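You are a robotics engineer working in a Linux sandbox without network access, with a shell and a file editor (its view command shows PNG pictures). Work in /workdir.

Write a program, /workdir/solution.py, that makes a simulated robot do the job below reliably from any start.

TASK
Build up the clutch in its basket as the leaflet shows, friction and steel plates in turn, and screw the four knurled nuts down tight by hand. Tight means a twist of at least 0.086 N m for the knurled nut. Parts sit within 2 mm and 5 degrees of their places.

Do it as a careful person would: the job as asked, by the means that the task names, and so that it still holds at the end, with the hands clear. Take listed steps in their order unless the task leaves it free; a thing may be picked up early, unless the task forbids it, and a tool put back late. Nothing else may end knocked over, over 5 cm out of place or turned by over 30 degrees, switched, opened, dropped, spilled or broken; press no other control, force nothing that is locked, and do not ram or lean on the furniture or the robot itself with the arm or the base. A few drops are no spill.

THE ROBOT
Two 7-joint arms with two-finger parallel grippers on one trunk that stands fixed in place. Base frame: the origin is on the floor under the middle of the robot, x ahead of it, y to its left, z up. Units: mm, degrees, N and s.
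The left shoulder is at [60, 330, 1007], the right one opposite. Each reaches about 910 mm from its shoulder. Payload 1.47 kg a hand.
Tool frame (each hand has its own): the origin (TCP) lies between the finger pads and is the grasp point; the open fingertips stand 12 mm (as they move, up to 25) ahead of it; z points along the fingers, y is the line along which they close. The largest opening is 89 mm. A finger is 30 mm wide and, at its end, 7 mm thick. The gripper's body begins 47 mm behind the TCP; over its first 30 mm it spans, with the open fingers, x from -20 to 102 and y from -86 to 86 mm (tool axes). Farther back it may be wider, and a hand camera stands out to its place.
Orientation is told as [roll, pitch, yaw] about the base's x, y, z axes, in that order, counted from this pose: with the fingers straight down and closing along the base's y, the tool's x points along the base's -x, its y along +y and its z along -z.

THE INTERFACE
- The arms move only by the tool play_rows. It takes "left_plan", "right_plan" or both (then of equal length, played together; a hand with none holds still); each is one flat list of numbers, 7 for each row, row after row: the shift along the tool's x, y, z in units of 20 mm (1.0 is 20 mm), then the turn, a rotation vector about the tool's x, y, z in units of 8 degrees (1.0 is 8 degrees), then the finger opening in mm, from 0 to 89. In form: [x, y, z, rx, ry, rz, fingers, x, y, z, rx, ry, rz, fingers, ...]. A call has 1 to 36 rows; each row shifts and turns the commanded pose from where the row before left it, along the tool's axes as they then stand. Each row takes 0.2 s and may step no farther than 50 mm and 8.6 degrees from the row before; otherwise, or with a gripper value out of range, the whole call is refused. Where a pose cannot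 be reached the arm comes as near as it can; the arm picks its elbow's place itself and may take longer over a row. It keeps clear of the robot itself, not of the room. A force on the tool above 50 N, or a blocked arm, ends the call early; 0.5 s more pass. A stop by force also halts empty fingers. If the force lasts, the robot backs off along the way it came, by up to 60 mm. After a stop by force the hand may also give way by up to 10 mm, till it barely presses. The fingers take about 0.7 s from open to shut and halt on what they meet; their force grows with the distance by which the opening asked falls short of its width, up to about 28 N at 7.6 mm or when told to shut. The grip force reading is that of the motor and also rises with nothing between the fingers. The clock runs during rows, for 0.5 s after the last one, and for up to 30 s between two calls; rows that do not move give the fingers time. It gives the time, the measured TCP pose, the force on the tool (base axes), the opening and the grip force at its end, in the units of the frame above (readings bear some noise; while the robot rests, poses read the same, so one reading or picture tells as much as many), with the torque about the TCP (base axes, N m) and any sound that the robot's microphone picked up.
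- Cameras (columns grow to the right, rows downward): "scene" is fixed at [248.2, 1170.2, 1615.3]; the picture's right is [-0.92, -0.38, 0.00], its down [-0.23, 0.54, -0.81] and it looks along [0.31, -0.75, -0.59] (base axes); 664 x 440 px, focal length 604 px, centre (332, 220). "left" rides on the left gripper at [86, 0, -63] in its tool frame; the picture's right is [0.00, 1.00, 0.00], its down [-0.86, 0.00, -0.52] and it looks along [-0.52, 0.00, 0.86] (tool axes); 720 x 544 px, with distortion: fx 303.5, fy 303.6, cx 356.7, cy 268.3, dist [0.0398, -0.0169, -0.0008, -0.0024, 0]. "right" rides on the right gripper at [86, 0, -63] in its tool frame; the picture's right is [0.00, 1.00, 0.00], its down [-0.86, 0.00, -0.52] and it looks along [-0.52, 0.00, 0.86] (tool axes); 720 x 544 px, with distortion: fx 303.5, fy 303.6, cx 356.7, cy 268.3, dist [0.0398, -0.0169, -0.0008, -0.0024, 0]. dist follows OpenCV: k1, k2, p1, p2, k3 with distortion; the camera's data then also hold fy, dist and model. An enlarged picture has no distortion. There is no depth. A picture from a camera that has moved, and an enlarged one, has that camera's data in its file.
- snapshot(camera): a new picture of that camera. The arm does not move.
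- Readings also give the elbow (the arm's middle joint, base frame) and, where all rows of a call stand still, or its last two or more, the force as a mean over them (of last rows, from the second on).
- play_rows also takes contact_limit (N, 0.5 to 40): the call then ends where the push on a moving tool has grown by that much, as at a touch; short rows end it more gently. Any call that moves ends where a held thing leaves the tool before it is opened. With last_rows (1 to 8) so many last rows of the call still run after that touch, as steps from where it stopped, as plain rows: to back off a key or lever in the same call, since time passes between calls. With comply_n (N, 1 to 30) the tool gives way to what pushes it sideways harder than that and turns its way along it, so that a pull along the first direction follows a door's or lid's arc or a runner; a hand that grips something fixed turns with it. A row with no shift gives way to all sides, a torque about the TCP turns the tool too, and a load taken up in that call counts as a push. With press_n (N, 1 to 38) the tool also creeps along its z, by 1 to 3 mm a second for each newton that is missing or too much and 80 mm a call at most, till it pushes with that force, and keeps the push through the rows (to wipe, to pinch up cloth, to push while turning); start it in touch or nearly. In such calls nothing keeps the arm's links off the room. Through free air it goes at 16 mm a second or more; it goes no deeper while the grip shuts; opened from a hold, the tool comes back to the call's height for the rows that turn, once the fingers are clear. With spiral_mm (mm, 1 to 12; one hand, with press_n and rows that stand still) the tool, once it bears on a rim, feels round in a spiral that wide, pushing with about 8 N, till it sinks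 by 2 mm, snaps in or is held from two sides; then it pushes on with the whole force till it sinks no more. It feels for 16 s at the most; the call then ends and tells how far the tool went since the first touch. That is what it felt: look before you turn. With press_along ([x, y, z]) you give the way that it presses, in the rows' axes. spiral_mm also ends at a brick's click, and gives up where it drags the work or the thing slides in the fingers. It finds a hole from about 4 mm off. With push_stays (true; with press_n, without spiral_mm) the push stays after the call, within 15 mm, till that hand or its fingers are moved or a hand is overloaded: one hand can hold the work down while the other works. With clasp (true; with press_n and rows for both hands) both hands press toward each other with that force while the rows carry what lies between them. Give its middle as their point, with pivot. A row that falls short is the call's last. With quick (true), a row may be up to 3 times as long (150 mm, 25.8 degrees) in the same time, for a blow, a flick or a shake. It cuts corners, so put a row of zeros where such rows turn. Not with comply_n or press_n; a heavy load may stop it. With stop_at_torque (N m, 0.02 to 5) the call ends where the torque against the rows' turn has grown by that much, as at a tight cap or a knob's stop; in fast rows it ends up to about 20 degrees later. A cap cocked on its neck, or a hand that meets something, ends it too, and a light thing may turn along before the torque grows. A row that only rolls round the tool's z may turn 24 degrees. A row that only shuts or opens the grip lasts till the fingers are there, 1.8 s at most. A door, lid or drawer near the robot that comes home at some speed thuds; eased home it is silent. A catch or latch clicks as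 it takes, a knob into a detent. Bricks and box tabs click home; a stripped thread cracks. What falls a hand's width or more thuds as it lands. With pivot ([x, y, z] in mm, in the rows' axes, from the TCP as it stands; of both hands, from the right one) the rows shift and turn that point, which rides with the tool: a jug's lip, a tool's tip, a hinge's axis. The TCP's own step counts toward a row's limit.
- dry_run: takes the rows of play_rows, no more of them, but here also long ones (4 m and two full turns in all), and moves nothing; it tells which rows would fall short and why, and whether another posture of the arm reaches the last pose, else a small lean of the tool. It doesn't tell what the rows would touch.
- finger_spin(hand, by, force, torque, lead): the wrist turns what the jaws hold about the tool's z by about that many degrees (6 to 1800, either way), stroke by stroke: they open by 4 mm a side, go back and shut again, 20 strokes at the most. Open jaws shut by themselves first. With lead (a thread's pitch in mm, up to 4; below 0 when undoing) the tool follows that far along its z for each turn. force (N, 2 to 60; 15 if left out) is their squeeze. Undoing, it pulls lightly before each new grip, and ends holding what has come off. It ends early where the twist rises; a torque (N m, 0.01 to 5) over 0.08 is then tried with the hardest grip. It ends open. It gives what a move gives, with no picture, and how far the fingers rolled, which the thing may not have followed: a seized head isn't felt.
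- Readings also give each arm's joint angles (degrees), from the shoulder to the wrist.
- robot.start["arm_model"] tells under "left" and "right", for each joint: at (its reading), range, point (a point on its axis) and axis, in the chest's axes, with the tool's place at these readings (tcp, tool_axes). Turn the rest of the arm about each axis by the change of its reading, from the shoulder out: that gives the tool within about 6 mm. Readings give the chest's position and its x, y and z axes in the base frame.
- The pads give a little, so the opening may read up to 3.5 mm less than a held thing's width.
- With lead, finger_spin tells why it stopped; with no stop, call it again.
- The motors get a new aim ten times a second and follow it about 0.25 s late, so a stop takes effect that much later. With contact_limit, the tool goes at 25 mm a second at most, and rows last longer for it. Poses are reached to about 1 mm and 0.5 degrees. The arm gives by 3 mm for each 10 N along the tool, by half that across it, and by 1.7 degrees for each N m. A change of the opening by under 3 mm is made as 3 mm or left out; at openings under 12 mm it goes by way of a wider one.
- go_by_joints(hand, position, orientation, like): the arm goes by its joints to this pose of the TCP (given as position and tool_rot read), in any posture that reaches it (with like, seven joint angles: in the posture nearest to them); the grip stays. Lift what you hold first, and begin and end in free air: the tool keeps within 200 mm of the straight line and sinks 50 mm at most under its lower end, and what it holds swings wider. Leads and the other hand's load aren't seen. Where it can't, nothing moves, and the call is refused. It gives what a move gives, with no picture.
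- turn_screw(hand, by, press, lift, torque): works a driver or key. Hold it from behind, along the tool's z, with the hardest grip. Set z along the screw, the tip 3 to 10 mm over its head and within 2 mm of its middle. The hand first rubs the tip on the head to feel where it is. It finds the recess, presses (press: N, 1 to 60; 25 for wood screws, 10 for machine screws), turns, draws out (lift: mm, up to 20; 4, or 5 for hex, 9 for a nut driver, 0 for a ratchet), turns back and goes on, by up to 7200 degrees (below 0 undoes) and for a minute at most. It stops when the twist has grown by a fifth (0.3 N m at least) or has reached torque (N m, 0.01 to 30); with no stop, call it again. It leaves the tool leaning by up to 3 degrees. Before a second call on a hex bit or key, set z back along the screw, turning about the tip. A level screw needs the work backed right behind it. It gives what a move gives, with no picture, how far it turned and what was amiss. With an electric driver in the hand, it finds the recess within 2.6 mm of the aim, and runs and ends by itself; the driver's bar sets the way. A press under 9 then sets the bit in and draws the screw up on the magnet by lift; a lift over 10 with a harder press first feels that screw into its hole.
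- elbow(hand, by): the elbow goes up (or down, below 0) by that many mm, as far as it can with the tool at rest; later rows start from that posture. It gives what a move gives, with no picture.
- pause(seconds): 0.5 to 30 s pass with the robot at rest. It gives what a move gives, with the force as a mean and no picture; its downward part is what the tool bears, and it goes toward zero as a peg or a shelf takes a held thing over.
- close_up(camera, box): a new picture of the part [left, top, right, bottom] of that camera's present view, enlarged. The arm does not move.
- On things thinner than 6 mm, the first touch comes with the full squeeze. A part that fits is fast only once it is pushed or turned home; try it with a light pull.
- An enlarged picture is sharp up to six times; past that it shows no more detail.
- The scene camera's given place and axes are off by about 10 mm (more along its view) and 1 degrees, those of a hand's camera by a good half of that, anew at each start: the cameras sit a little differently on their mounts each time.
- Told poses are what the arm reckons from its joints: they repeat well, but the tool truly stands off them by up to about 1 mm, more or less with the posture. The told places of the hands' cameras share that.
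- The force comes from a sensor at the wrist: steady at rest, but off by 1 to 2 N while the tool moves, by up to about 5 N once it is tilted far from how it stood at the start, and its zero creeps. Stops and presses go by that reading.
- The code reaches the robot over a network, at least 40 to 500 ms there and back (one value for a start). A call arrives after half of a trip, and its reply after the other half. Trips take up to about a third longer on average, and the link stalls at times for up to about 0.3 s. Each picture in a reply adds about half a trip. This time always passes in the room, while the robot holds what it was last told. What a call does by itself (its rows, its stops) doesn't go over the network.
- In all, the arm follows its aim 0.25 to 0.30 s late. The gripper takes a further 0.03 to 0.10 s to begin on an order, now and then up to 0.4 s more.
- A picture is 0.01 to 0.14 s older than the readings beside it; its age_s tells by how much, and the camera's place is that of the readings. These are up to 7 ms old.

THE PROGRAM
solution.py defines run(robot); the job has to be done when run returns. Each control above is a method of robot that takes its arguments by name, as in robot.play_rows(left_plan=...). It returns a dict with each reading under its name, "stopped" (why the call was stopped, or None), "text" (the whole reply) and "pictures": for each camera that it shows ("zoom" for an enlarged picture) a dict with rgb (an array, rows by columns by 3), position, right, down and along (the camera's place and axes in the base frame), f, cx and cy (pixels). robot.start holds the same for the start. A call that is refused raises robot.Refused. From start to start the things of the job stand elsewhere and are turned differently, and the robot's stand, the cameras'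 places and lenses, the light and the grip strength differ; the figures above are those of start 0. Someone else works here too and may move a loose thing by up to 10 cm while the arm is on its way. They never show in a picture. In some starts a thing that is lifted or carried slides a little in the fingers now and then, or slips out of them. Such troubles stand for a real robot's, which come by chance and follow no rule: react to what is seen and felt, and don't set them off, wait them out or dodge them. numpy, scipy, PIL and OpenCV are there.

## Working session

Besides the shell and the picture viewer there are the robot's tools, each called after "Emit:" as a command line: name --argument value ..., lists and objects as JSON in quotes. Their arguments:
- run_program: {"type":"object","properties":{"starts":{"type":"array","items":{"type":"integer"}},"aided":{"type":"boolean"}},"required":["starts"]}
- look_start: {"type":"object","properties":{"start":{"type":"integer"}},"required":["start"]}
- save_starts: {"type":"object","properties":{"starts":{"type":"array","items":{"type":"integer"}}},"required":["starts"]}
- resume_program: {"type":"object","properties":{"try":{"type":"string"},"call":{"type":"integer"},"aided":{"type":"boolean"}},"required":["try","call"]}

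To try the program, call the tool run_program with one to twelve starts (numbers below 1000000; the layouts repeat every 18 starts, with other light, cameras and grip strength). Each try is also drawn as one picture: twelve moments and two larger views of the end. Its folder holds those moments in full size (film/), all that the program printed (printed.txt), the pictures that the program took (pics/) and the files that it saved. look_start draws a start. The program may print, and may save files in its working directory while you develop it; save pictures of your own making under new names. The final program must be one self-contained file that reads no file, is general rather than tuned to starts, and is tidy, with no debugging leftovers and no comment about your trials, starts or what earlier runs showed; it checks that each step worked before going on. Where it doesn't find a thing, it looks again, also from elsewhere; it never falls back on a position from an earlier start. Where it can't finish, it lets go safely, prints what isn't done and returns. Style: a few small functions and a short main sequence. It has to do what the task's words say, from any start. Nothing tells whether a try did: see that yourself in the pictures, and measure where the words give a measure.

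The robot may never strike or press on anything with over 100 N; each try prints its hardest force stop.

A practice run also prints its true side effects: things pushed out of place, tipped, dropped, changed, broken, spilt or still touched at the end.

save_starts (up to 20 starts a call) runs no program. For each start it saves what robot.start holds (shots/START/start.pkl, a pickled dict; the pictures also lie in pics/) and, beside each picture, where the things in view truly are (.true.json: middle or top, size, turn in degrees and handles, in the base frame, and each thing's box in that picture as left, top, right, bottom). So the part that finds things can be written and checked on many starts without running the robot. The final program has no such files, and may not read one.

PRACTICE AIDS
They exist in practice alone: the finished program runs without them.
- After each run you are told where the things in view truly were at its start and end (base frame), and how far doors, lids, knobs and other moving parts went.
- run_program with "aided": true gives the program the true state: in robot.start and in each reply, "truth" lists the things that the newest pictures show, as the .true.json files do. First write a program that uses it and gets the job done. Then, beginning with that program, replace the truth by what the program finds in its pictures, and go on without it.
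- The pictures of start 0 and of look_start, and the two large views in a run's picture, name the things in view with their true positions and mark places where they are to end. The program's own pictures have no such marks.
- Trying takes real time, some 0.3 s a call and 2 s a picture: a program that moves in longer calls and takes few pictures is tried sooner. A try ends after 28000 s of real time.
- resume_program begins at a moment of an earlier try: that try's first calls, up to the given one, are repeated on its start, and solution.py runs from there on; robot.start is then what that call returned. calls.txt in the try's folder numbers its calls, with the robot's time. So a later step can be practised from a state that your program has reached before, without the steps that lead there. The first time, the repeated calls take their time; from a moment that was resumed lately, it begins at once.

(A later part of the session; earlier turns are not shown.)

```bash
cd /workdir; echo "--- 9"; sed -n '/== plate 2/,$p' runs/027_start9/log.txt | grep -v "settle\|jaws" | cut -c1-190 | head -42; echo "--- 10"; sed -n '/== plate 4/,$p' runs/027_start10/log.txt | grep -v "settle\|jaws" | cut -c1-190 | head -50
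```

```text
--- 9
[  89  147.5] == plate 2 (steel plate) real 228
[  91  151.0]   spot v29 steel plate [array([636.7 , -58.08, 748.3 ,  -5.07,   0.  ])] off [ 1.03 -1.23  0.34] [1.0]
[  93  157.4]    l lower [62.4] -> 0.0 [634.2 -58.1 769.2 -11.9   9.9] err [ 0.34 -0.39  0.02] F [ 0.3  0.  -0.5] w 44.3 0.1
[ 100  167.6]   in_hand v30 steel plate [784.84 158.36 853.11  -0.3    2.19] moved(tool) [ 0.34  0.09 -1.68  2.18 -0.49] [0.7, 0.7, 0.7, 0.69, 0.69, 0.69] w 62.4 truth [785.0, 161.0, 854.0] 
[ 103  169.9]   in_hand v31 steel plate [785.21 158.55 816.78   0.18   0.18] moved(tool) [ 0.11 -0.    0.15  0.04  0.05] [0.69, 0.69, 0.69, 0.69, 0.7, 0.69] w 62.4 truth [785.0, 161.0, 818.0
[ 104  172.3]    l lower [9.3] -> -0.3 [782.6  158.9  822.2   -6.2    8.02] err [ 0.07  0.14 -0.35] F [ 0.2 -0.1 -1.1] w 62.4 0.2
[ 108  177.4]   spot v32 steel plate [] off  [0.24]
[ 111  184.4]   spot v33 steel plate [array([ 607.44, -193.33,  748.16,    9.38,    0.  ])] off [-0.06  0.72  0.04] [1.0]
[ 113  190.7]    r lower [59.4] -> -0.2 [ 606.  -193.2  770.   -11.9    4.2] err [-0.22 -0.21 -0.16] F [0.1 0.1 0. ] w 44.3 0.1
[ 120  198.4]   in_hand v34 steel plate [636.87 -57.42 854.02   9.7    1.5 ] moved(tool) [ 0.58 -0.19 -2.43  1.5   0.22] [0.67, 0.68, 0.42, 0.67, 0.68, 0.51] w 64.0 truth [637.0, -59.0, 856.
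[ 123  201.2]   in_hand v35 steel plate [636.8  -58.37 767.94   9.12   0.3 ] moved(tool) [-0.42 -0.   -0.32  0.22 -0.07] [0.69, 0.69, 0.69, 0.69, 0.69, 0.69] w 64.0 truth [638.0, -60.0, 770.
[ 124  203.9]    r lower [20.0, 3.0] -> 0.4 [635.   -57.3  764.4  -12.1    5.24] err [-0.16  0.3   0.34] F [ 0.4 -0.2  0.6] w 64.0 0.0
[ 129  214.4]   spot v36 steel plate [array([637.47, -61.56, 748.36,   9.51,   0.  ])] off [ 0.2  -3.56  0.06] [1.0]
[ 132  222.3]    l lower [62.3] -> 0.9 [634.9 -61.1 769.2 -11.9  10.2] err [ 0.21 -0.33  0.9 ] F [ 0.4 -0.1 -0.2] w 44.0 0.0
[ 139  231.7]   in_hand v37 steel plate [783.46 156.57 855.17  30.08   0.67] moved(tool) [-0.85  1.29 -3.81  0.89  0.2 ] [0.23, 0.3, 0.17, 0.66, 0.66, 0.66] w 62.4 truth [784.0, 155.0, 857.0
[ 143  237.3] !! TROUBLE the steel plate is no longer held as it was taken
[ 144  237.3]   in_hand FAILED 38 [0.18, 0.2, 0.18, 0.33, 0.29, 0.3] w 62.9 truth [785.0, 160.0, 794.0] yaw -59.0 tilt 9
[ 147  246.9]    l lower [63.8] -> 0.3 [634.7 -61.3 768.8 -11.8  10.1] err [ 0.1  -0.33  0.21] F [ 0.3 -0.2 -0.4] w 62.9 0.2
[ 152  254.5]   spot v39 steel plate [array([777.89, 149.35, 783.12,  -1.68,  22.62])] off [-7.06 -9.41  0.44] [0.5]
[ 154  260.1]    STOP stopped in row 7 (left hand): the force on the tool changed by as much as was asked; the commanded pose now lies on the row's line, as far along as th
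[ 154  260.1]    l lower [32.0] -> 9.1 [785.2 158.5 807.7  -0.3   9.1] err [0.5  0.14 0.02] F [0.5 0.  0.2] w 82.9 0.1
[ 159  272.6]   spot v40 steel plate [array([784.05, 158.81, 784.91,   0.2 ,   2.27])] off [-0.86  0.02  2.23] [0.92]
[ 161  278.2]    STOP stopped in row 7 (left hand): the force on the tool changed by as much as was asked; the commanded pose now lies on the row's line, as far along as th
[ 161  278.2]    l lower [31.7] -> 9.3 [785.  158.6 807.9  -0.1   9.2] err [ 0.52 -0.39 -0.18] F [-0.2 -0.3  0.4] w 82.9 0.2
[ 166  290.7]   spot v41 steel plate [array([784.27, 159.13, 784.56,   0.2 ,   1.56])] off [-0.64  0.34  1.88] [0.93]
[ 168  296.3]    STOP stopped in row 7 (left hand): the force on the tool changed by as much as was asked; the commanded pose now lies on the row's line, as far along as th
[ 168  296.3]    l lower [31.3] -> 9.1 [785.  158.7 807.7  -0.1   8.8] err [-0.1  -0.12  0.22] F [0.1 0.1 0.3] w 82.9 0.1
[ 173  308.0]   spot v42 steel plate [array([784.13, 159.21, 784.54,   0.2 ,   2.13])] off [-0.78  0.43  1.86] [0.92]
[ 175  310.1]   spot v43 steel plate [array([784.34, 158.67, 784.65, -14.63,   2.13])] off [ 0.2  -0.55  0.11] [0.6]
[ 177  313.8]    STOP stopped in row 2 (left hand): the force on the tool changed by as much as was asked; the commanded pose now lies on the row's line, as far along as th
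[ 177  313.8]    l lower [33.0] -> 32.1 [780.6  159.2  836.1   -6.1   11.73] err [-0.14  0.03  0.06] F [ 0.1  0.8 -1. ] w 44.0 0.3
[ 177  313.8] !! TROUBLE the fingers met something above the steel plate
[ 179  316.0]   spot v44 steel plate [array([784.29, 158.72, 784.46,   0.2 ,   1.82])] off [-0.63 -0.07  1.78] [0.92]
[ 181  321.7]    STOP stopped in row 8 (left hand): the force on the tool changed by as much as was asked; the commanded pose now lies on the row's line, as far along as th
[ 181  321.7]    l lower [32.6] -> 9.4 [785.  158.8 808.   -0.1   8.9] err [ 0.03 -0.07  0.06] F [ 0.5 -0.2  0.4] w 82.9 0.1
[ 186  333.6]   spot v45 steel plate [array([784.48, 158.45, 784.7 ,   0.2 ,   1.85])] off [-0.44 -0.34  2.02] [0.95]
[ 188  339.5]    STOP stopped in row 7 (left hand): the force on the tool changed by as much as was asked; the commanded pose now lies on the row's line, as far along as th
[ 188  339.5]    l lower [31.7] -> 9.1 [785.2 158.8 807.7  -0.2   9.1] err [ 0.33 -0.02  0.12] F [1.  0.  0.2] w 83.2 0.6
[ 193  351.7]   spot v46 steel plate [array([784.48, 158.67, 784.41,   0.2 ,   1.89])] off [-0.43 -0.12  1.73] [0.95]
[ 195  357.2]    STOP stopped in row 7 (left hand): the force on the tool changed by as much as was asked; the commanded pose now lies on the row's line, as far along as th
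[ 195  357.2]    l lower [31.3] -> 9.5 [785.1 159.3 808.1  -0.2   8.7] err [0.45 0.12 0.13] F [ 2.2 -0.8 -0.1] w 82.9 0.5
[ 200  369.4]   spot v47 steel plate [array([784.49, 158.61, 784.43,   0.2 ,   1.75])] off [-0.43 -0.18  1.76] [0.95]
--- 10
[ 162  289.9] == plate 4 (steel plate) real 438
[ 164  292.5]   spot v43 steel plate [] off  [0.26]
[ 167  298.1]   spot v44 steel plate [array([ 611.27, -191.97,  748.05,    9.03,    0.  ])] off [-0.27  0.34 -0.29] [1.0]
[ 169  304.6]    r lower [59.7] -> 0.2 [ 609.8 -191.8  770.4  -11.8    4. ] err [0.23 0.21 0.2 ] F [-0.1  0.1  0. ] w 44.4 0.1
[ 176  312.6]   in_hand v45 steel plate [638.31 -54.64 854.85   9.45   0.88] moved(tool) [ 0.19  0.07 -3.2   0.88  0.52] [0.64, 0.64, 0.34, 0.65, 0.47, 0.65] w 64.0 truth [637.0, -54.0, 856.
[ 179  315.4]   in_hand v46 steel plate [639.3  -55.35 768.85   8.92   0.06] moved(tool) [ 0.22 -0.   -0.18  0.15 -0.07] [0.68, 0.67, 0.68, 0.68, 0.68, 0.67] w 64.0 truth [637.0, -55.0, 770.
[ 180  318.3]    r lower [20.0, 3.0] -> 0.1 [637.5  -54.4  764.6  -12.3    3.98] err [-0.03  0.19  0.15] F [0.  0.1 0.2] w 64.0 0.0
[ 185  328.6]   spot v47 steel plate [array([637.51, -55.56, 748.88,   9.03,   0.  ])] off [-1.08 -0.57  0.19] [1.0]
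[ 187  335.0]    l lower [61.9] -> 0.1 [634.9 -54.1 769.5 -11.6  10.1] err [-0.09  0.37  0.14] F [-0.4 -0.3  0. ] w 44.4 0.0
[ 194  343.9]   in_hand v48 steel plate [784.45 158.49 854.03  29.7    1.45] moved(tool) [ 0.01  0.24 -2.39  1.43  0.45] [0.6, 0.59, 0.59, 0.59, 0.59, 0.59] w 63.2 truth [785.0, 157.0, 855.0
[ 197  346.4]   in_hand v49 steel plate [784.66 158.58 817.36  29.69   0.1 ] moved(tool) [ 0.06  0.    0.45  0.1  -0.05] [0.59, 0.59, 0.59, 0.59, 0.6, 0.6] w 63.2 truth [785.0, 157.0, 818.0]
[ 198  348.8]    l lower [9.4] -> 0.3 [782.3  158.6  823.5    8.3    8.45] err [ 0.06 -0.1   0.24] F [-0.2 -0.3 -0.8] w 63.2 0.1
[ 202  354.4]   spot v50 steel plate [array([785.21, 159.04, 788.34,  -0.34,   3.27])] off [0.92 0.09 0.23] [0.92]
[ 204  360.3]    STOP stopped in row 8 (left hand): the force on the tool changed by as much as was asked; the commanded pose now lies on the row's line, as far along as th
[ 204  360.3]    l lower [27.3] -> 3.7 [785.  158.9 807.7  -0.1   9.2] err [ 1.28 -0.34  0.06] F [ 0.3 -1.3  0.5] w 83.6 0.5
[ 209  372.9]   spot v51 steel plate [array([785.36, 159.59, 788.21,  -0.33,   4.15])] off [1.06 0.63 0.09] [0.92]
[ 211  378.8]    STOP stopped in row 8 (left hand): the force on the tool changed by as much as was asked; the commanded pose now lies on the row's line, as far along as th
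[ 211  378.8]    l lower [26.9] -> 3.6 [785.1 159.  807.6  -0.    9.2] err [ 1.07 -0.27  0.01] F [ 0.  -1.   0.2] w 83.6 0.0
[ 216  391.1]   spot v52 steel plate [array([783.88, 159.4 , 788.06,  -0.36,   3.51])] off [-0.42  0.43 -0.05] [0.94]
[ 218  396.9]    STOP stopped in row 7 (left hand): the force on the tool changed by as much as was asked; the commanded pose now lies on the row's line, as far along as th
[ 218  396.9]    l lower [26.7] -> 4.1 [785.  158.3 808.2  -0.2   9. ] err [0.85 0.02 0.13] F [ 0.6 -0.2  0.9] w 83.2 0.6
[ 223  409.3]   spot v53 steel plate [array([783.98, 159.6 , 788.32,  -0.35,   3.45])] off [-0.32  0.64  0.2 ] [0.95]
[ 225  411.5]   spot v54 steel plate [array([784.01, 159.61, 788.07, -12.75,   3.45])] off [ 0.02  0.01 -0.25] [0.69]
[ 226  413.5]    STOP stopped in row 4 (left hand): the force on the tool passed its limit at 50 N (the readings are from after the stop); the commanded pose is now the mea
[ 226  413.5] !! TROUBLE the left arm was stopped on its way
[ 228  415.5]   spot v55 steel plate [array([783.27, 159.27, 788.35,  -0.34,   3.93])] off [-1.03  0.3   0.24] [0.95]
[ 230  421.4]    STOP stopped in row 7 (left hand): the force on the tool changed by as much as was asked; the commanded pose now lies on the row's line, as far along as th
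[ 230  421.4]    l lower [27.8] -> 3.8 [785.  159.3 807.8   0.    8.5] err [ 0.8  -0.    0.15] F [-0.1 -0.3  0.6] w 83.2 0.1
[ 235  433.9]   spot v56 steel plate [array([785.24, 158.65, 788.04,  -0.34,   3.89])] off [ 0.95 -0.3  -0.07] [0.95]
[ 237  439.7]    STOP stopped in row 7 (left hand): the force on the tool changed by as much as was asked; the commanded pose now lies on the row's line, as far along as th
[ 237  439.7]    l lower [26.8] -> 4.2 [784.8 159.3 808.3  -0.    8.9] err [0.83 0.38 0.21] F [ 4.1 -1.6 -1.1] w 83.2 0.0
[ 242  452.5]   spot v57 steel plate [array([783.53, 158.62, 788.31,  -0.37,   3.53])] off [-0.76 -0.35  0.2 ] [0.95]
[ 244  458.5]    STOP stopped in row 8 (left hand): the force on the tool changed by as much as was asked; the commanded pose now lies on the row's line, as far along as th
[ 244  458.5]    l lower [26.6] -> 4.0 [785.2 158.5 808.   -0.1   9. ] err [ 0.94 -0.15 -0.05] F [ 0.7 -1.6  0.3] w 82.8 1.0
[ 249  470.8]   spot v58 steel plate [array([783.33, 158.93, 788.03,  -0.36,   3.85])] off [-0.97 -0.03 -0.08] [0.97]
[ 251  473.0]   spot v59 steel plate [array([783.89, 158.8 , 788.22,   1.42,   3.84])] off [ 0.57 -0.13  0.14] [0.64]
[ 253  477.8]    STOP stopped in row 8 (left hand): the force on the tool changed by as much as was asked; the commanded pose now lies on the row's line, as far along as th
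[ 253  477.8]    l lower [33.0] -> 6.1 [779.9 159.1 814.    0.   13.7] err [0.34 0.48 0.05] F [ 0.6 -0.7 -0.9] w 43.6 0.1
[ 253  477.8] !! TROUBLE the fingers met something above the steel plate
[ 255  480.0]   spot v60 steel plate [array([784.64, 159.03, 788.08,  -0.33,   4.3 ])] off [ 0.34  0.07 -0.04] [0.94]
[ 257  485.9]    STOP stopped in row 7 (left hand): the force on the tool changed by as much as was asked; the commanded pose now lies on the row's line, as far along as th
[ 257  485.9]    l lower [27.0] -> 4.1 [785.2 159.2 808.1  -0.3   8.9] err [ 0.86 -0.19  0.  ] F [ 1.  -0.8  0.1] w 83.2 0.4
[ 262  498.2]   spot v61 steel plate [array([785.41, 159.21, 788.26,  -0.32,   4.24])] off [1.11 0.26 0.15] [0.96]
[ 264  504.1]    STOP stopped in row 7 (left hand): the force on the tool changed by as much as was asked; the commanded pose now lies on the row's line, as far along as th
[ 264  504.1]    l lower [26.9] -> 4.3 [785.1 158.9 808.3  -0.3   9.2] err [ 1.13 -0.34 -0.19] F [ 0.4 -0.8  0.9] w 83.2 0.2
[ 269  516.7]   spot v62 steel plate [array([785.28, 159.62, 788.27,  -0.34,   3.96])] off [0.98 0.66 0.15] [0.92]
[ 271  522.6]    STOP stopped in row 8 (left hand): the force on the tool changed by as much as was asked; the commanded pose now lies on the row's line, as far along as th
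[ 271  522.6]    l lower [26.5] -> 3.8 [785.5 158.7 807.9  -0.4   9.2] err [ 1.39 -0.31 -0.21] F [ 0.6 -0.6  0.5] w 83.6 0.4
[ 276  535.0]   spot v63 steel plate [array([783.86, 158.71, 788.16,  -0.36,   3.75])] off [-0.44 -0.25  0.04] [0.96]
[ 278  537.1]   spot v64 steel plate [array([783.86, 158.75, 788.17, -28.24,   3.45])] off [ 0.05 -0.88  0.1 ] [0.74]
```

```bash
cd /workdir; sed -n '/== nut 1/,$p' runs/027_start5/log.txt | grep -v "jaws" | cut -c1-200 | head -60; sed -n '/== nut 1/,$p' runs/027_start6/log.txt | cut -c1-150 | grep -i "nut" | head -14; grep "nut" runs/027_start6/log.txt | head -3 | cut -c1-200
```

```text
[ 434  611.0] == nut 1 real 1011
[ 434  611.0]    stroke_for 18 [ 28.48 -56.52]
[ 436  612.6]   spot v95 stud [array([802.84, 143.61, 831.32,  -0.  ,   0.  ])] off [-0.69 -0.76  0.  ] [0.94]
[ 438  615.1]   spot v96 nut [array([576.79, 114.97, 756.01,  -0.  ,   0.  ])] off [-0.78  0.13  0.  ] [0.81]
[ 439  617.7]    l settle [1.0] -> None [570.1 110.7 831.8  28.6  17.9] err [-0.03 -0.29  0.02] F [-0.5  0.3 -0.3] w 23.5 0.0
[ 440  620.5]    l lower [43.0] -> -0.2 [570.3 111.1 788.5  28.6  17.9] err [ 0.24  0.1  -0.27] F [-0.5  0.4 -0.3] w 23.5 0.0
[ 447  628.1]   in_hand v97 nut [802.86 143.94 849.51  -0.     0.76] moved(tool) [-0.11  0.11  0.06  0.76  0.  ] [0.76, 0.34, 0.75] w 15.7 truth [803.0, 143.0, 859.0] yaw 175.0 tilt 0
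[ 448  629.7]    l settle [0.5] -> None [795.6 139.7 864.2  28.7  18.2] err [-0.11 -0.06 -0.19] F [-0.5  0.4 -0.6] w 15.7 27.7
[ 450  629.7]   in_hand v98 nut [802.35 143.22 834.97  -0.03   0.34] moved(tool) [ 0.02  0.   -0.22  0.18  0.  ] [0.74, 0.72, 0.72] w 15.7 truth [802.0, 142.0, 845.0] yaw 175.0 tilt 0
[ 451  631.2]    STOP stopped in row 3 (left hand): the force on the tool changed by as much as was asked; the commanded pose now lies on the row's line, as far along as th
[ 451  631.2]    l lower [9.0, 3.0] -> 3.6 [795.6 139.6 859.   28.7  18.2] err [-0.15 -0.15  0.02] F [-0.1  0.2  0.3] w 15.7 27.6
[ 452  631.2]    nut contact truth [803.0, 142.0, 839.0] yaw 175.0 tilt 0 [802.54 143.35 835.83]
[ 453  634.4]    turn_nut [802.54 143.35 835.6 ] F [0.6 0.5 2. ] M [-0.09 -0.11 -0.01] w 15.7 err [-0.32  0.06  0.72]
[ 455  636.3]    tug [-0.9  0.4 -5.6] truth [802.0, 142.0, 839.0] yaw 90.0 tilt 0
[ 457  644.1]    turn_nut [802.84 143.61 835.36] F [-0.2 -1.5  2.3] M [-0.11 -0.11 -0.01] w 15.9 err [-0.27 -0.14  1.72]
[ 458  650.9]    turn_nut [802.84 143.61 835.12] F [-0.3 -1.4  2.4] M [-0.09 -0.11 -0.02] w 15.9 err [-0.34 -0.49  1.92]
[ 459  657.7]    turn_nut [802.84 143.61 834.89] F [-0.2 -1.7  2. ] M [-0.06 -0.1   0.  ] w 15.9 err [ 0.18 -0.7   1.62]
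[ 460  664.5]    turn_nut [802.84 143.61 834.65] F [ 0.4 -1.7  2.2] M [-0.17 -0.06  0.  ] w 15.7 err [ 0.19 -1.12  2.12]
[ 461  671.3]    turn_nut [802.84 143.61 834.42] F [ 0.4 -1.5  2.2] M [-0.18 -0.05 -0.01] w 15.7 err [ 0.02 -0.51  1.62]
[ 462  678.1]    turn_nut [802.84 143.61 834.18] F [ 0.4 -1.6  2.1] M [-0.14 -0.09  0.  ] w 15.9 err [-0.19 -0.24  2.02]
[ 463  685.7]    turn_nut [802.84 143.61 833.94] F [-0.7  2.3  1.2] M [-0.06 -0.07  0.  ] w 15.9 err [0.09 0.26 1.22]
[ 464  692.5]    turn_nut [802.84 143.61 833.71] F [-0.8  0.8  1.4] M [-0.1  -0.07  0.  ] w 15.9 err [-0.31 -0.02  0.42]
[ 465  699.3]    turn_nut [802.84 143.61 833.47] F [-0.3  0.9 -0.2] M [-0.06 -0.04 -0.01] w 15.7 err [-0.3  -0.13  0.02]
[ 466  706.1]    turn_nut [802.84 143.61 833.24] F [ 0.2 -1.2  2.1] M [-0.12 -0.1  -0.01] w 15.9 err [ 0.   -0.91  0.82]
[ 467  712.9]    turn_nut [802.84 143.61 833.  ] F [ 0.9 -1.1  2.3] M [-0.11 -0.09 -0.01] w 15.9 err [-0.2  -0.64  1.12]
[ 468  719.7]    turn_nut [802.84 143.61 832.76] F [-1.7  0.6  2.3] M [-0.1  -0.11 -0.01] w 15.9 err [-0.24 -0.49  0.53]
[ 469  726.5]    turn_nut [802.84 143.61 832.53] F [-0.9  1.1 -0.3] M [-0.1  -0.08 -0.02] w 15.7 err [-0.34 -0.07  0.13]
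[ 470  733.4]    turn_nut [802.84 143.61 832.29] F [ 0.  -1.6  2.2] M [-0.08 -0.12  0.  ] w 15.7 err [-0.12 -0.71  0.83]
[ 471  740.4]    turn_nut [802.84 143.61 832.06] F [ 0.1  0.  -0.1] M [-0.06 -0.04 -0.01] w 15.9 err [-0.21 -0.23 -0.07]
[ 472  741.8]    twist_held -0.021
[ 473  748.4]    turn_nut [802.84 143.61 831.82] F [-1.1  0.3  2.1] M [-0.13 -0.1  -0.01] w 15.9 err [-0.29 -0.23  0.72]
[ 474  749.8]    twist_held -0.016
[ 475  756.4]    turn_nut [802.84 143.61 831.58] F [0.  0.1 2.1] M [-0.11 -0.07 -0.02] w 15.9 err [-0.24 -0.09  1.03]
[ 476  757.8]    twist_held -0.02
[ 477  764.4]    turn_nut [802.84 143.61 831.35] F [-0.4 -0.6  2.2] M [-0.13 -0.16 -0.02] w 15.7 err [ 0.05 -0.8   1.13]
[ 478  765.8]    twist_held -0.025
[ 479  772.4]    turn_nut [802.84 143.61 831.11] F [-0.3  0.3  2.3] M [-0.14 -0.07 -0.03] w 15.9 err [-0.36 -0.37  0.73]
[ 480  773.8]    twist_held -0.039
[ 481  780.4]    turn_nut [802.84 143.61 830.87] F [ 0.3  0.2 -0.2] M [-0.09 -0.03  0.04] w 15.7 err [-0.37  0.13  0.43]
[ 482  781.8]    twist_held 0.026
[ 483  788.4]    turn_nut [802.84 143.61 830.64] F [-1.   0.1  1.8] M [-0.09 -0.08  0.05] w 15.9 err [-0.27 -0.16  0.73]
[ 484  789.8]    twist_held 0.045
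[ 485  796.4]    turn_nut [802.84 143.61 830.4 ] F [1.  0.7 2.1] M [-0.14 -0.08  0.  ] w 15.9 err [-0.14 -0.18  0.53]
[ 486  797.8]    twist_held -0.02
[ 487  804.4]    turn_nut [802.84 143.61 830.17] F [-0.3  1.2  2.3] M [-0.14 -0.05  0.01] w 15.9 err [-0.26 -0.25  0.33]
[ 488  805.9]    twist_held -0.004
[ 489  812.5]    turn_nut [802.84 143.61 829.93] F [0.2 0.6 2.2] M [-0.12 -0.09  0.  ] w 15.7 err [-0.05 -0.06  0.63]
[ 490  813.9]    twist_held -0.024
[ 491  820.5]    turn_nut [802.84 143.61 829.69] F [-0.2  0.7  2.4] M [-0.04 -0.09  0.  ] w 15.9 err [-0.23 -0.1   0.93]
[ 492  821.9]    twist_held -0.024
[ 493  828.5]    turn_nut [802.84 143.61 829.46] F [-1.1  0.5  2.2] M [-0.11 -0.1   0.  ] w 15.9 err [-0.34 -0.07  0.43]
[ 494  829.9]    twist_held -0.017
[ 494  829.9] !! TROUBLE a nut does not come tight
[ 495  833.0] end real 1704
[ 405  549.4] == nut 1 real 907
[ 409  553.7]   spot v92 nut [] off  [0.74]
[ 411  555.5]   spot v93 nut [] off  [0.51]
[ 413  557.3]   spot v94 nut [] off  [0.45]
[ 415  559.3]   spot v95 nut [] off  [0.51]
[ 418  564.1]   spot v96 nut [[573, 46, 758]]
[ 421  572.3]   spot v97 nut []
[ 423  579.9]   spot v98 nut [[615, 130, 758], [572, 130, 758], [571, 90, 758], [572, 50, 758]]
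[ 425  586.9]   spot v99 nut [] off  [0.54]
[ 427  588.5]   spot v100 nut [] off  [0.59]
[ 429  590.3]   spot v101 nut [] off  [0.7]
[ 431  592.3]   spot v102 nut [] off  [0.49]
[ 434  597.1]   spot v103 nut [[573, 47, 758]]
[ 437  605.8]   spot v104 nut []
[  39   53.8]   spot v17 nut [[573, 47, 758]]
[  42   62.6]   spot v18 nut []
[  44   70.3]   spot v19 nut [[615, 130, 758], [572, 130, 758], [571, 90, 758], [571, 50, 758]]
```

```bash
cd /workdir; wc -l src/*.py dev/*.py; cat src/a_geo.py src/b_see.py
```

```text
   137 src/a_geo.py
   161 src/b_see.py
   130 src/c_arm.py
   488 src/d_job.py
    42 dev/ba.py
     9 dev/build.py
     9 dev/c1.py
    16 dev/cal1.py
   111 dev/debug.py
    29 dev/dims.py
    10 dev/dims2.py
    52 dev/ef.py
    16 dev/fing.py
    25 dev/geo.py
    27 dev/lay.py
    11 dev/lay2.py
    44 dev/lib0.py
    46 dev/lib1.py
   178 dev/lib2.py
    20 dev/mont.py
    15 dev/o1.py
    22 dev/o2.py
    23 dev/o3.py
    19 dev/o4.py
    11 dev/o5.py
     6 dev/off.py
    19 dev/off2.py
    40 dev/prof.py
    24 dev/prof2.py
    11 dev/prof3.py
     8 dev/rack.py
     8 dev/reach.py
    12 dev/sh.py
    15 dev/sh2.py
     8 dev/show.py
    21 dev/t1.py
    19 dev/t10.py
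    22 dev/t11.py
    24 dev/t2.py
     8 dev/t3.py
    13 dev/t4.py
    40 dev/t5.py
    16 dev/t6.py
    13 dev/t7.py
    13 dev/t8.py
    12 dev/t9.py
    21 dev/x.py
    14 dev/x1.py
    14 dev/x2.py
  2052 total
"""Build up a motorcycle clutch in its basket and screw its four knurled nuts down.

The parts are found by fitting models of their edges to the hand cameras' pictures.
Poses are 4x4 matrices in the base frame, in mm and degrees.  A part's origin is the
middle of its underside.
"""
from dataclasses import dataclass

import cv2
import numpy as np
from numpy.linalg import inv, norm
from scipy.ndimage import maximum_filter
from scipy.optimize import least_squares
from scipy.spatial.transform import Rotation


class Trouble(Exception):
    """A step did not work."""


# ---------------------------------------------------------------- poses

def shift(x=0., y=0., z=0., rx=0., ry=0., rz=0.):
    """The pose with this place and rotation vector."""
    pose = np.eye(4)
    pose[:3, :3] = Rotation.from_rotvec([rx, ry, rz], degrees=True).as_matrix()
    pose[:3, 3] = x, y, z
    return pose


def between(a, b):
    """The six numbers of the shift that leads from pose a to pose b."""
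    step = inv(a) @ b
    return np.r_[step[:3, 3], Rotation.from_matrix(step[:3, :3]).as_rotvec(degrees=True)]


def raised(pose, height):
    return shift(z=height) @ pose


def yaw_of(pose):
    return np.degrees(np.arctan2(pose[1, 0], pose[0, 0]))


def tilt_of(pose):
    return np.degrees(np.arccos(np.clip(pose[2, 2], -1, 1)))


def apart(a, b):
    """The level distance between two poses."""
    return norm(a[:2, 3] - b[:2, 3])


def wrap(angle, period=360.):
    return (angle + period / 2) % period - period / 2


def hand_pose(point, heading, lean, ahead=0.):
    """Fingers down and leaning toward the heading, with the point that far ahead of the TCP."""
    return shift(*point, rz=heading) @ shift(ry=-lean) @ shift(rx=180) @ shift(z=-ahead)


# ---------------------------------------------------------------- the parts' edges
# An edge model has one row for each sample: a point and the edge's direction there.

def arc(radius, z, count, start=0, end=360, x=0):
    a = np.radians(start + (np.arange(count) + .5) * (end - start) / count)
    return np.c_[x + radius * np.cos(a), radius * np.sin(a), z + 0 * a, -np.sin(a), np.cos(a), 0 * a]


def line(p, q, count):
    way = np.subtract(q, p)
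    return np.c_[p + np.outer((np.arange(count) + .5) / count, way), np.tile(way / norm(way), (count, 1))]


def tooth(root, tip, half, z, count):
    return np.vstack([line((tip, -.85 * half, z), (tip, .85 * half, z), count + 1)]
                     + [line((root, y, z), (tip, y, z), count) for y in (half, -half)])


def placed(edges, pose):
    return np.c_[edges[:, :3] @ pose[:3, :3].T + pose[:3, 3], edges[:, 3:] @ pose[:3, :3].T]


def around(count, *edges, start=0):
    return np.vstack([placed(np.vstack(edges), shift(rz=start + 360 * i / count)) for i in range(count)])


@dataclass(eq=False)
class Part:
    name: str
    edges: np.ndarray
    period: float       # the turn after which it looks the same; 0 if it is round
    colour: tuple       # ranges of hue and saturation
    face: tuple         # radius and height of a ring on it that has this colour
    rest: float         # how high above the bench it is laid out
    width: float = 0    # the fingers' opening when they meet it

    @property
    def radius(self):
        return norm(self.edges[:, :2], axis=1).max()

    @property
    def middle(self):
        return np.r_[0, 0, self.edges[:, 2].mean(), 1]


GREY, DARK = (0, 360, 0, .3), (0, 360, 0, .42)
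BROWN, BRASS, GREEN, BLUE = (3, 34, .17, .8), (28, 60, .4, 1), (65, 170, .13, 1), (195, 250, .3, 1)
RAILS, BOARD = 9, 18                  # the tops of the plates' racks and of the small parts' board
SPLINES, RIM, KNOB, STUD_TOP = 21.4, 30, 43.5, 58    # heights in the clutch, from the basket's floor

BASKET = Part('basket', np.vstack([
    around(8, arc(54.1, RIM, 8, 11, 34), arc(56.9, RIM, 8, 11, 34), arc(52.6, 28, 8, 11, 34),
           *[line((52.8, y, z), (55.8, y, z), 4) for y, z in ((9, RIM), (-9, RIM), (7.5, 28), (-7.5, 28))]),
    arc(3.15, 20.2, 20), around(4, arc(7, 20.2, 5, 20, 70), tooth(7.2, 9.5, .9, 20.2, 3))]), 90, GREY, (25, 0), 37)
HUB = Part('hub', np.vstack([
    arc(51, 3.3, 100), arc(32.05, 21.4, 80), arc(12.9, 21, 40),
    around(12, arc(35.6, 21.4, 4, 7, 23), tooth(36, 39.55, 1.25, 21.4, 2)),
    around(4, arc(1.9, STUD_TOP, 12, x=25.1), start=45)]), 90, GREY, (34, 21.4), 0, 56)
FRICTION = Part('friction plate', around(
    8, arc(40.6, 3, 12, 0, 45), arc(51.55, 3, 8, 9, 36), tooth(52, 57.55, 6.35, 3, 4)), 45, BROWN, (46, 3), RAILS, 63)
STEEL = Part('steel plate', around(
    12, arc(50.9, 2, 10, 0, 30), arc(40, 2, 3, -6, 6),
    placed(tooth(39.3, 36.9, 5.25, 2, 3), shift(rz=15))), 30, GREY, (46, 2), RAILS, 55)
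STEEL_RIM = Part('steel plate', arc(50.9, 2, 120), 0, GREY, (46, 2), RAILS)   # the hub hides its teeth
PRESSURE = Part('pressure plate', np.vstack([
    arc(50.6, 4.4, 100), arc(11.5, 22, 40), around(4, arc(31.1, 4.4, 6, 11, 30), arc(31.1, 4.4, 6, 60, 79)),
    around(4, arc(4.7, 5, 16, x=25.1), arc(8.5, 5, 20, x=25.1), start=45)]), 90, BLUE, (42, 4.4), RAILS, 25)
# A round part is fitted with its x toward the camera, on which side its lower edges show.
LIFTER = Part('lifter', np.vstack([
    arc(8, 23.6, 40), arc(8, 16, 12, -55, 55), arc(2.7, 0, 6, -55, 55)]), 0, DARK, (4, 25), BOARD - 15.7, 16)
SPRING = Part('spring', np.vstack([
    arc(7.22, 24, 40), arc(5, 24, 28), arc(7.22, 0, 14, -55, 55)]), 0, GREEN, (6.1, 24), BOARD, 14.5)
NUT = Part('nut', np.vstack([
    arc(7.85, 13.6, 40), arc(3.2, 14, 24), arc(8.45, .2, 14, -55, 55)]), 0, BRASS, (5.5, 14), BOARD, 16)
STUD = Part('stud', np.vstack([arc(1.9, 0, 16), arc(3, -1.1, 24)]), 0, (0, 360, 0, 1), (1, 0), 0)


# ---------------------------------------------------------------- seeing

# How far a fit may depart from its guess: x, y, z and the turns about them.
RESTING = (5, 5, .02, .01, .01, 5)
LEVEL = (5, 5, 5, .01, .01, 5)
FREE = (5, 5, 5, 5, 5, 5)


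class View:
    """An enlarged picture and the pose of the camera that took it."""

    def __init__(self, picture, mount):
        u, _, vt = np.linalg.svd(np.column_stack([picture[axis] for axis in ('right', 'down', 'along')]))
        self.told = shift(*picture['position'])
        self.told[:3, :3] = u @ vt
        self.pose = self.told @ mount
        self.focal, self.centre = picture['f'], np.array([picture['cx'], picture['cy']])
        self.rgb = picture['rgb']
        self.image = cv2.GaussianBlur(16 * np.sqrt(self.rgb.astype(np.float32)), (0, 0), .8)

    def pixels(self, points):
        q = (points - self.pose[:3, 3]) @ self.pose[:3, :3]
        return self.centre + self.focal * q[..., :2] / np.maximum(q[..., 2:], 1)

    def sample(self, pixels):
        at = pixels.astype(np.float32)
        return cv2.remap(self.image, at[..., 0], at[..., 1], cv2.INTER_LINEAR, borderMode=cv2.BORDER_REPLICATE)

    def shows(self, pixels):
        return ((pixels > 3) & (pixels < np.array(self.image.shape[1::-1]) - 4)).all(-1)

    def from_above(self, pose, half, step):
        """The square round a pose in its own plane, as if seen from straight above."""
        span = np.arange(-half, half + 1) * step
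        pixels = self.pixels(pose[:3, 3] + span[:, None, None] * pose[:3, 1] + span[:, None] * pose[:3, 0])
        return self.sample(pixels), self.shows(pixels)

    def nearest_edges(self, edges, reach):
        """For each sample: the pixel of the edge within reach, the edge's normal and its weight."""
        at = self.pixels(edges[:, :3])
        along = self.pixels(edges[:, :3] + .1 * edges[:, 3:]) - at
        along /= norm(along, axis=1, keepdims=True) + 1e-9
        normal = along @ [[0, 1], [-1, 0]]
        offsets = np.arange(-reach - 2, reach + 2.1, .5)
        across = at[:, None] + offsets[:, None] * normal[:, None]
        profile = np.mean([self.sample(across + k * along[:, None]) for k in (-2, 0, 2)], axis=0)
        slope = norm(profile[:, 2:] - profile[:, :-2], axis=-1)
        before, here, after, offsets = slope[:, :-2], slope[:, 1:-1], slope[:, 2:], offsets[2:-2]
        merit = (here >= after) * (here > before) * here / (here + 10) * np.exp(-(offsets / reach) ** 2)
        best = np.arange(len(at)), merit.argmax(1)
        bend = np.minimum(before[best] - 2 * here[best] + after[best], -1e-6)
        offset = offsets[best[1]] + np.clip((before[best] - after[best]) / bend / 4, -.25, .25)
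        weight = self.shows(at) * (merit[best] > 0) * np.clip((here[best] - 2) / 8, 0, 1)
        return at + offset[:, None] * normal, normal, weight

    def has_colour(self, part, pose):
        ring = self.pixels(placed(arc(*part.face, 60), pose)[None, :, :3])
        rgb = np.median((self.sample(ring)[0] / 16) ** 2, axis=0)
        hue, saturation, _ = cv2.cvtColor(rgb[None, None] / 255, cv2.COLOR_RGB2HSV)[0, 0]
        return part.colour[0] <= hue <= part.colour[1] and part.colour[2] <= saturation <= part.colour[3]

    def clutter(self, pose, half):
        """From above, at 1 mm a pixel: 0 where the bench is bare, 1 where something less green lies on it."""
        image, _ = self.from_above(pose, half, 1.)
        redness = np.log((image[..., 0] + 8) / (image[..., 1] + 8))
        return np.clip((redness - np.median(redness)) / .05 - .7, 0, 1)

    def facing(self, pose):
        """The turn about its z after which the pose's x points toward the camera."""
        x, y = (inv(pose) @ self.pose)[:2, 3]
        return shift(rz=np.degrees(np.arctan2(y, x)))


def solve(model, spread, reaches):
    """The numbers x for which the (view, edges) pairs of model(x) match, and the share that does."""
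    x, stiffness = np.zeros(len(spread)), np.diag(1 / np.square(spread))

    def misses(x):
        return np.concatenate([((view.pixels(edges[:, :3]) - pixel) * normal).sum(1)
                               for (view, edges), (pixel, normal, _) in zip(model(x), seen)])

    for reach in reaches:
        seen = [view.nearest_edges(edges, reach) for view, edges in model(x)]
        weight, miss, step = np.concatenate([s[2] for s in seen]), misses(x), np.zeros(len(x))
        slope = np.column_stack([(misses(x + 1e-3 * e) - miss) / 1e-3 for e in np.eye(len(x))])
        for _ in range(6):
            weighted = slope.T * weight / (1 + ((miss + slope @ step) / (reach / 4)) ** 2)
            step = -np.linalg.solve(weighted @ slope + stiffness, weighted @ miss + stiffness @ x)
        x = x + step
    return x, np.mean((abs(misses(x)) < 1.2) * weight)


def fit(view, part, guess, spread):
    """The pose near the guess at which the part's edges match the view, and how well they do."""
    turn = np.eye(4)
    if not part.period:
        turn, spread = view.facing(guess), (*spread[:5], .01)
    x, score = solve(lambda x: [(view, placed(part.edges, guess @ turn @ shift(*x)))], spread, (10, 7, 5, 4, 3, 2, 2))
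    return guess @ turn @ shift(*x) @ inv(turn), score


def edge_field(image, shown):
    """Each pixel's edge direction, as cosine and sine of twice its angle, weak where it is faint."""
    image = cv2.GaussianBlur(image, (0, 0), .7)
    dx, dy = cv2.Sobel(image, -1, 1, 0), cv2.Sobel(image, -1, 0, 1)
    field = np.dstack([(dy * dy - dx * dx).sum(2), -2 * (dx * dy).sum(2)])
    field *= (shown / ((dx * dx + dy * dy).sum(2) + 1200))[..., None]
    return cv2.GaussianBlur(field, (0, 0), .8)


def likely_poses(view, part, guess, reach):
    """The best few places and turns within reach of the guess, in its plane, for the part's edges."""
    step = max(part.radius / 50, min(.3, reach / 40))
    size, span = int(part.radius / step) + 2, int(reach / step) + 1
    levels = 4 * np.round(part.edges[:, 2] / 4)
    turns = np.arange(0, part.period or 1, 3)
    match = 0
    for level in np.unique(levels) if part.period else [levels.max()]:
        edges = part.edges[levels == level]
        field = edge_field(*view.from_above(guess @ shift(z=edges[:, 2].mean()), size + span, step))
        stencils = np.zeros((len(turns), 2 * size + 1, 2 * size + 1, 2), np.float32)
        for stencil, turn in zip(stencils, turns):
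            x, y, _, dx, dy, _ = placed(edges, shift(rz=turn)).T
            cells = tuple(np.round(np.array([y, x]) / step).astype(int) + size)
            np.add.at(stencil, cells, np.c_[dx * dx - dy * dy, 2 * dx * dy] / len(part.edges))
        match = match + np.array([cv2.matchTemplate(field, stencil, cv2.TM_CCORR) for stencil in stencils])
    best = match.max(0)
    rows, columns = np.nonzero((best == maximum_filter(best, size)) & (best > .15))
    return [guess @ shift((c - span) * step, (r - span) * step, rz=wrap(turns[match[:, r, c].argmax()], part.period or 1))
            for _, r, c in sorted(zip(-best[rows, columns], rows, columns))[:16]]


def spot(view, part, guess, reach, spread=LEVEL, least=.4):
    """All poses within reach of the guess at which the view shows the part, the nearest first."""
    fits = [fit(view, part, pose, spread) for pose in likely_poses(view, part, guess, reach)]
    poses = [pose for pose, score in fits if score > least and view.has_colour(part, pose)]
    return sorted(poses, key=lambda pose: apart(pose, guess))


def find_mount(views, poses, part):
    """The camera's true pose relative to its told one, from several views of one part."""
    in_camera = [inv(view.pose) @ pose for view, pose in zip(views, poses)]
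    leeway = np.array([6, 6, 6, .7, .7, .7])

    def scatter(x):
        places = np.array([(view.told @ shift(*x) @ seen)[:3, 3] for view, seen in zip(views, in_camera)])
        return np.r_[(places - places.mean(0)).ravel() / .3, x / leeway]

    mount = shift(*least_squares(scatter, np.zeros(6), loss='soft_l1').x)
    pose = views[-1].told @ mount @ in_camera[-1]
    pose = shift(*pose[:3, 3], rz=yaw_of(pose))

    def model(x):
        for view in views:
            view.pose = view.told @ mount @ shift(*x[:6])
        return [(view, placed(part.edges, pose @ shift(*x[6:]))) for view in views]

    x, score = solve(model, (*leeway, *LEVEL), (8, 6, 4, 3, 2, 2))
    return mount @ shift(*x[:6]), pose @ shift(*x[6:]), score
```

```bash
cd /workdir; cat src/c_arm.py
```

```text
# ---------------------------------------------------------------- an arm

CAMERA = shift(86, 0, -63) @ shift(ry=-31.2) @ shift(rz=90)   # in the tool's frame


def tip(opening):
    """How far the fingertips, which swing on an arc, stand ahead of the TCP."""
    return np.sqrt(54.7 ** 2 - (opening / 2 - 9) ** 2) - 30.3


TIP = tip(16)


def lowest_tip(tool, opening=16):
    return tool[2, 3] + tip(opening) * tool[2, 2] - 15 * abs(tool[2, 0]) - (opening / 2 + 7) * abs(tool[2, 1])


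def straight(start, end, step=40.):
    """Poses on the way from start to end, one for each row."""
    way = between(start, end)
    rows = int(np.ceil(max(1, norm(way[:3]) / step, norm(way[3:]) / 8)))
    return [start @ shift(*way * i / rows) for i in range(1, rows + 1)]


class Arm:
    def __init__(self, robot, side):
        self.robot, self.side, self.reading = robot, side, robot.start
        self.sign = 1 if side == 'left' else -1
        self.shoulder = np.add(robot.start['chest position'], (60, 330 * self.sign, 0))
        self.aim, self.opening, self.mount = self.pose, 89., np.eye(4)

    def read(self, name):
        return np.array(self.reading[f'{self.side}_{name}'])

    @property
    def pose(self):
        pose = shift(*self.read('position'))
        pose[:3, :3] = Rotation.from_euler('xyz', self.read('tool_rot'), degrees=True).as_matrix() * [-1, 1, -1]
        return pose

    def bearing(self, pose):
        """The heading from the shoulder to a pose."""
        x, y = pose[:2, 3] - self.shoulder[:2]
        return np.degrees(np.arctan2(y, x))

    def reaches(self, tool):
        """Whether the wrist, 247 mm behind the TCP and 76 mm off its axis, can get there."""
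        axis = tool[:3, 2]
        wrist = tool[:3, 3] - 247 * axis - self.shoulder
        aside = wrist - (wrist @ axis) * axis
        return norm(wrist - 76 * aside / norm(aside)) < 640 and abs(yaw_of(tool)) < 115

    def within_reach(self, tool):
        """The pose, leaning away from the shoulder by as much more as it takes to reach it."""
        tips = shift(*(tool @ shift(z=TIP))[:3, 3], rz=self.bearing(tool))
        leaning = [tips @ shift(ry=-more) @ inv(tips) @ tool for more in np.arange(0, 20, .5)]
        return next(filter(self.reaches, leaning), tool)

    def play(self, steps, **options):
        """Run (pose, opening) rows.  Tells whether they were stopped on the way."""
        for first in range(0, len(steps), 36):
            plan, aims = [], [self.aim]
            for pose, self.opening in steps[first:first + 36]:
                row = between(aims[-1], pose)
                row = np.r_[row[:3].round(1), row[3:].round(2)]
                plan += [*(row / [20, 20, 20, 8, 8, 8]).tolist(), float(self.opening)]
                aims.append(aims[-1] @ shift(*row))
            self.reading, self.aim = self.robot.play_rows(**{f'{self.side}_plan': plan}, **options), aims[-1]
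            if 'press_n' in options:
                self.aim = self.pose
            if self.reading['stopped'] or 'out of reach' in self.reading['text']:
                here = self.pose
                passed = [a @ shift(*between(a, b) * t) for a, b in zip(aims, aims[1:]) for t in np.linspace(0, 1, 11)]
                nearest = min(passed, key=lambda pose: norm(between(pose, here)))
                self.aim = nearest if norm(between(nearest, here)) < 3 else here
                return True
        return False

    def rows(self, *poses, opening=None, step=40., rest=2):
        way = [self.aim]
        for pose in poses:
            way += straight(way[-1], pose, step)
        return [(pose, self.opening if opening is None else opening) for pose in way[1:] + way[-1:] * rest]

    def go(self, *poses, rest=2, **how):
        """Move through free air.  After a longer rest, the aim is drawn toward where the arm really is."""
        if self.play(self.rows(*map(self.within_reach, poses), rest=rest, **how)):
            raise Trouble(f'the {self.side} arm was stopped on its way')
        if rest > 2:
            self.aim = self.aim @ shift(*.6 * between(self.aim, self.pose))

    def travel(self, pose, floor, **how):
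        """Go up to the floor's height if the fingers are lower, across, and then down to the pose."""
        start, end = (raised(p, max(0, floor - lowest_tip(p))) for p in (self.aim, pose))
        self.go(*[p for p, q in ((start, self.aim), (end, pose)) if p[2, 3] > q[2, 3] + .5], pose, **how)

    def settle(self, pose, within=.5):
        """Go to the pose and take out what the arm stands off it."""
        for _ in range(4):
            if norm((self.pose - self.within_reach(pose))[:3, 3] * (1, 1, .5)) > within:
                self.go(pose, rest=3)

    def lower(self, depth, limit=4.):
        """Go down gently until something is felt.  Tells how far short of the depth it stopped."""
        goal = raised(self.aim, -depth)
        self.play(self.rows(goal, step=5.), contact_limit=limit)
        return self.pose[2, 3] - goal[2, 3]

    def jaws(self, opening):
        self.play(self.rows(opening=opening, rest=3))
        return self.read('gripper_width')

    def look(self, point, size):
        """An enlarged picture round the point, size mm high there."""
        camera = self.pose @ CAMERA @ self.mount
        q = (inv(camera) @ np.r_[point[:3], 1])[:3]
        half = min(152 * size / q[2], 270) * np.array([1.32, 1])
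        centre = np.clip((357, 268) + 303.5 * q[:2] / q[2], half, (720, 544) - half)
        box = np.r_[centre - half, centre + half].tolist()
        return View(self.robot.close_up(camera=self.side, box=box)['pictures']['zoom'], self.mount)

    def unfold(self):
        """Turn the hand until its camera is on the far side, and stand by."""
        self.go(hand_pose((520, 320 * self.sign, 1050), -95 * self.sign, 0), rest=0)
        self.stand_by()

    def stand_by(self):
        self.travel(hand_pose((520, 370 * self.sign, 1000), 0, 0), 900, rest=0)
```

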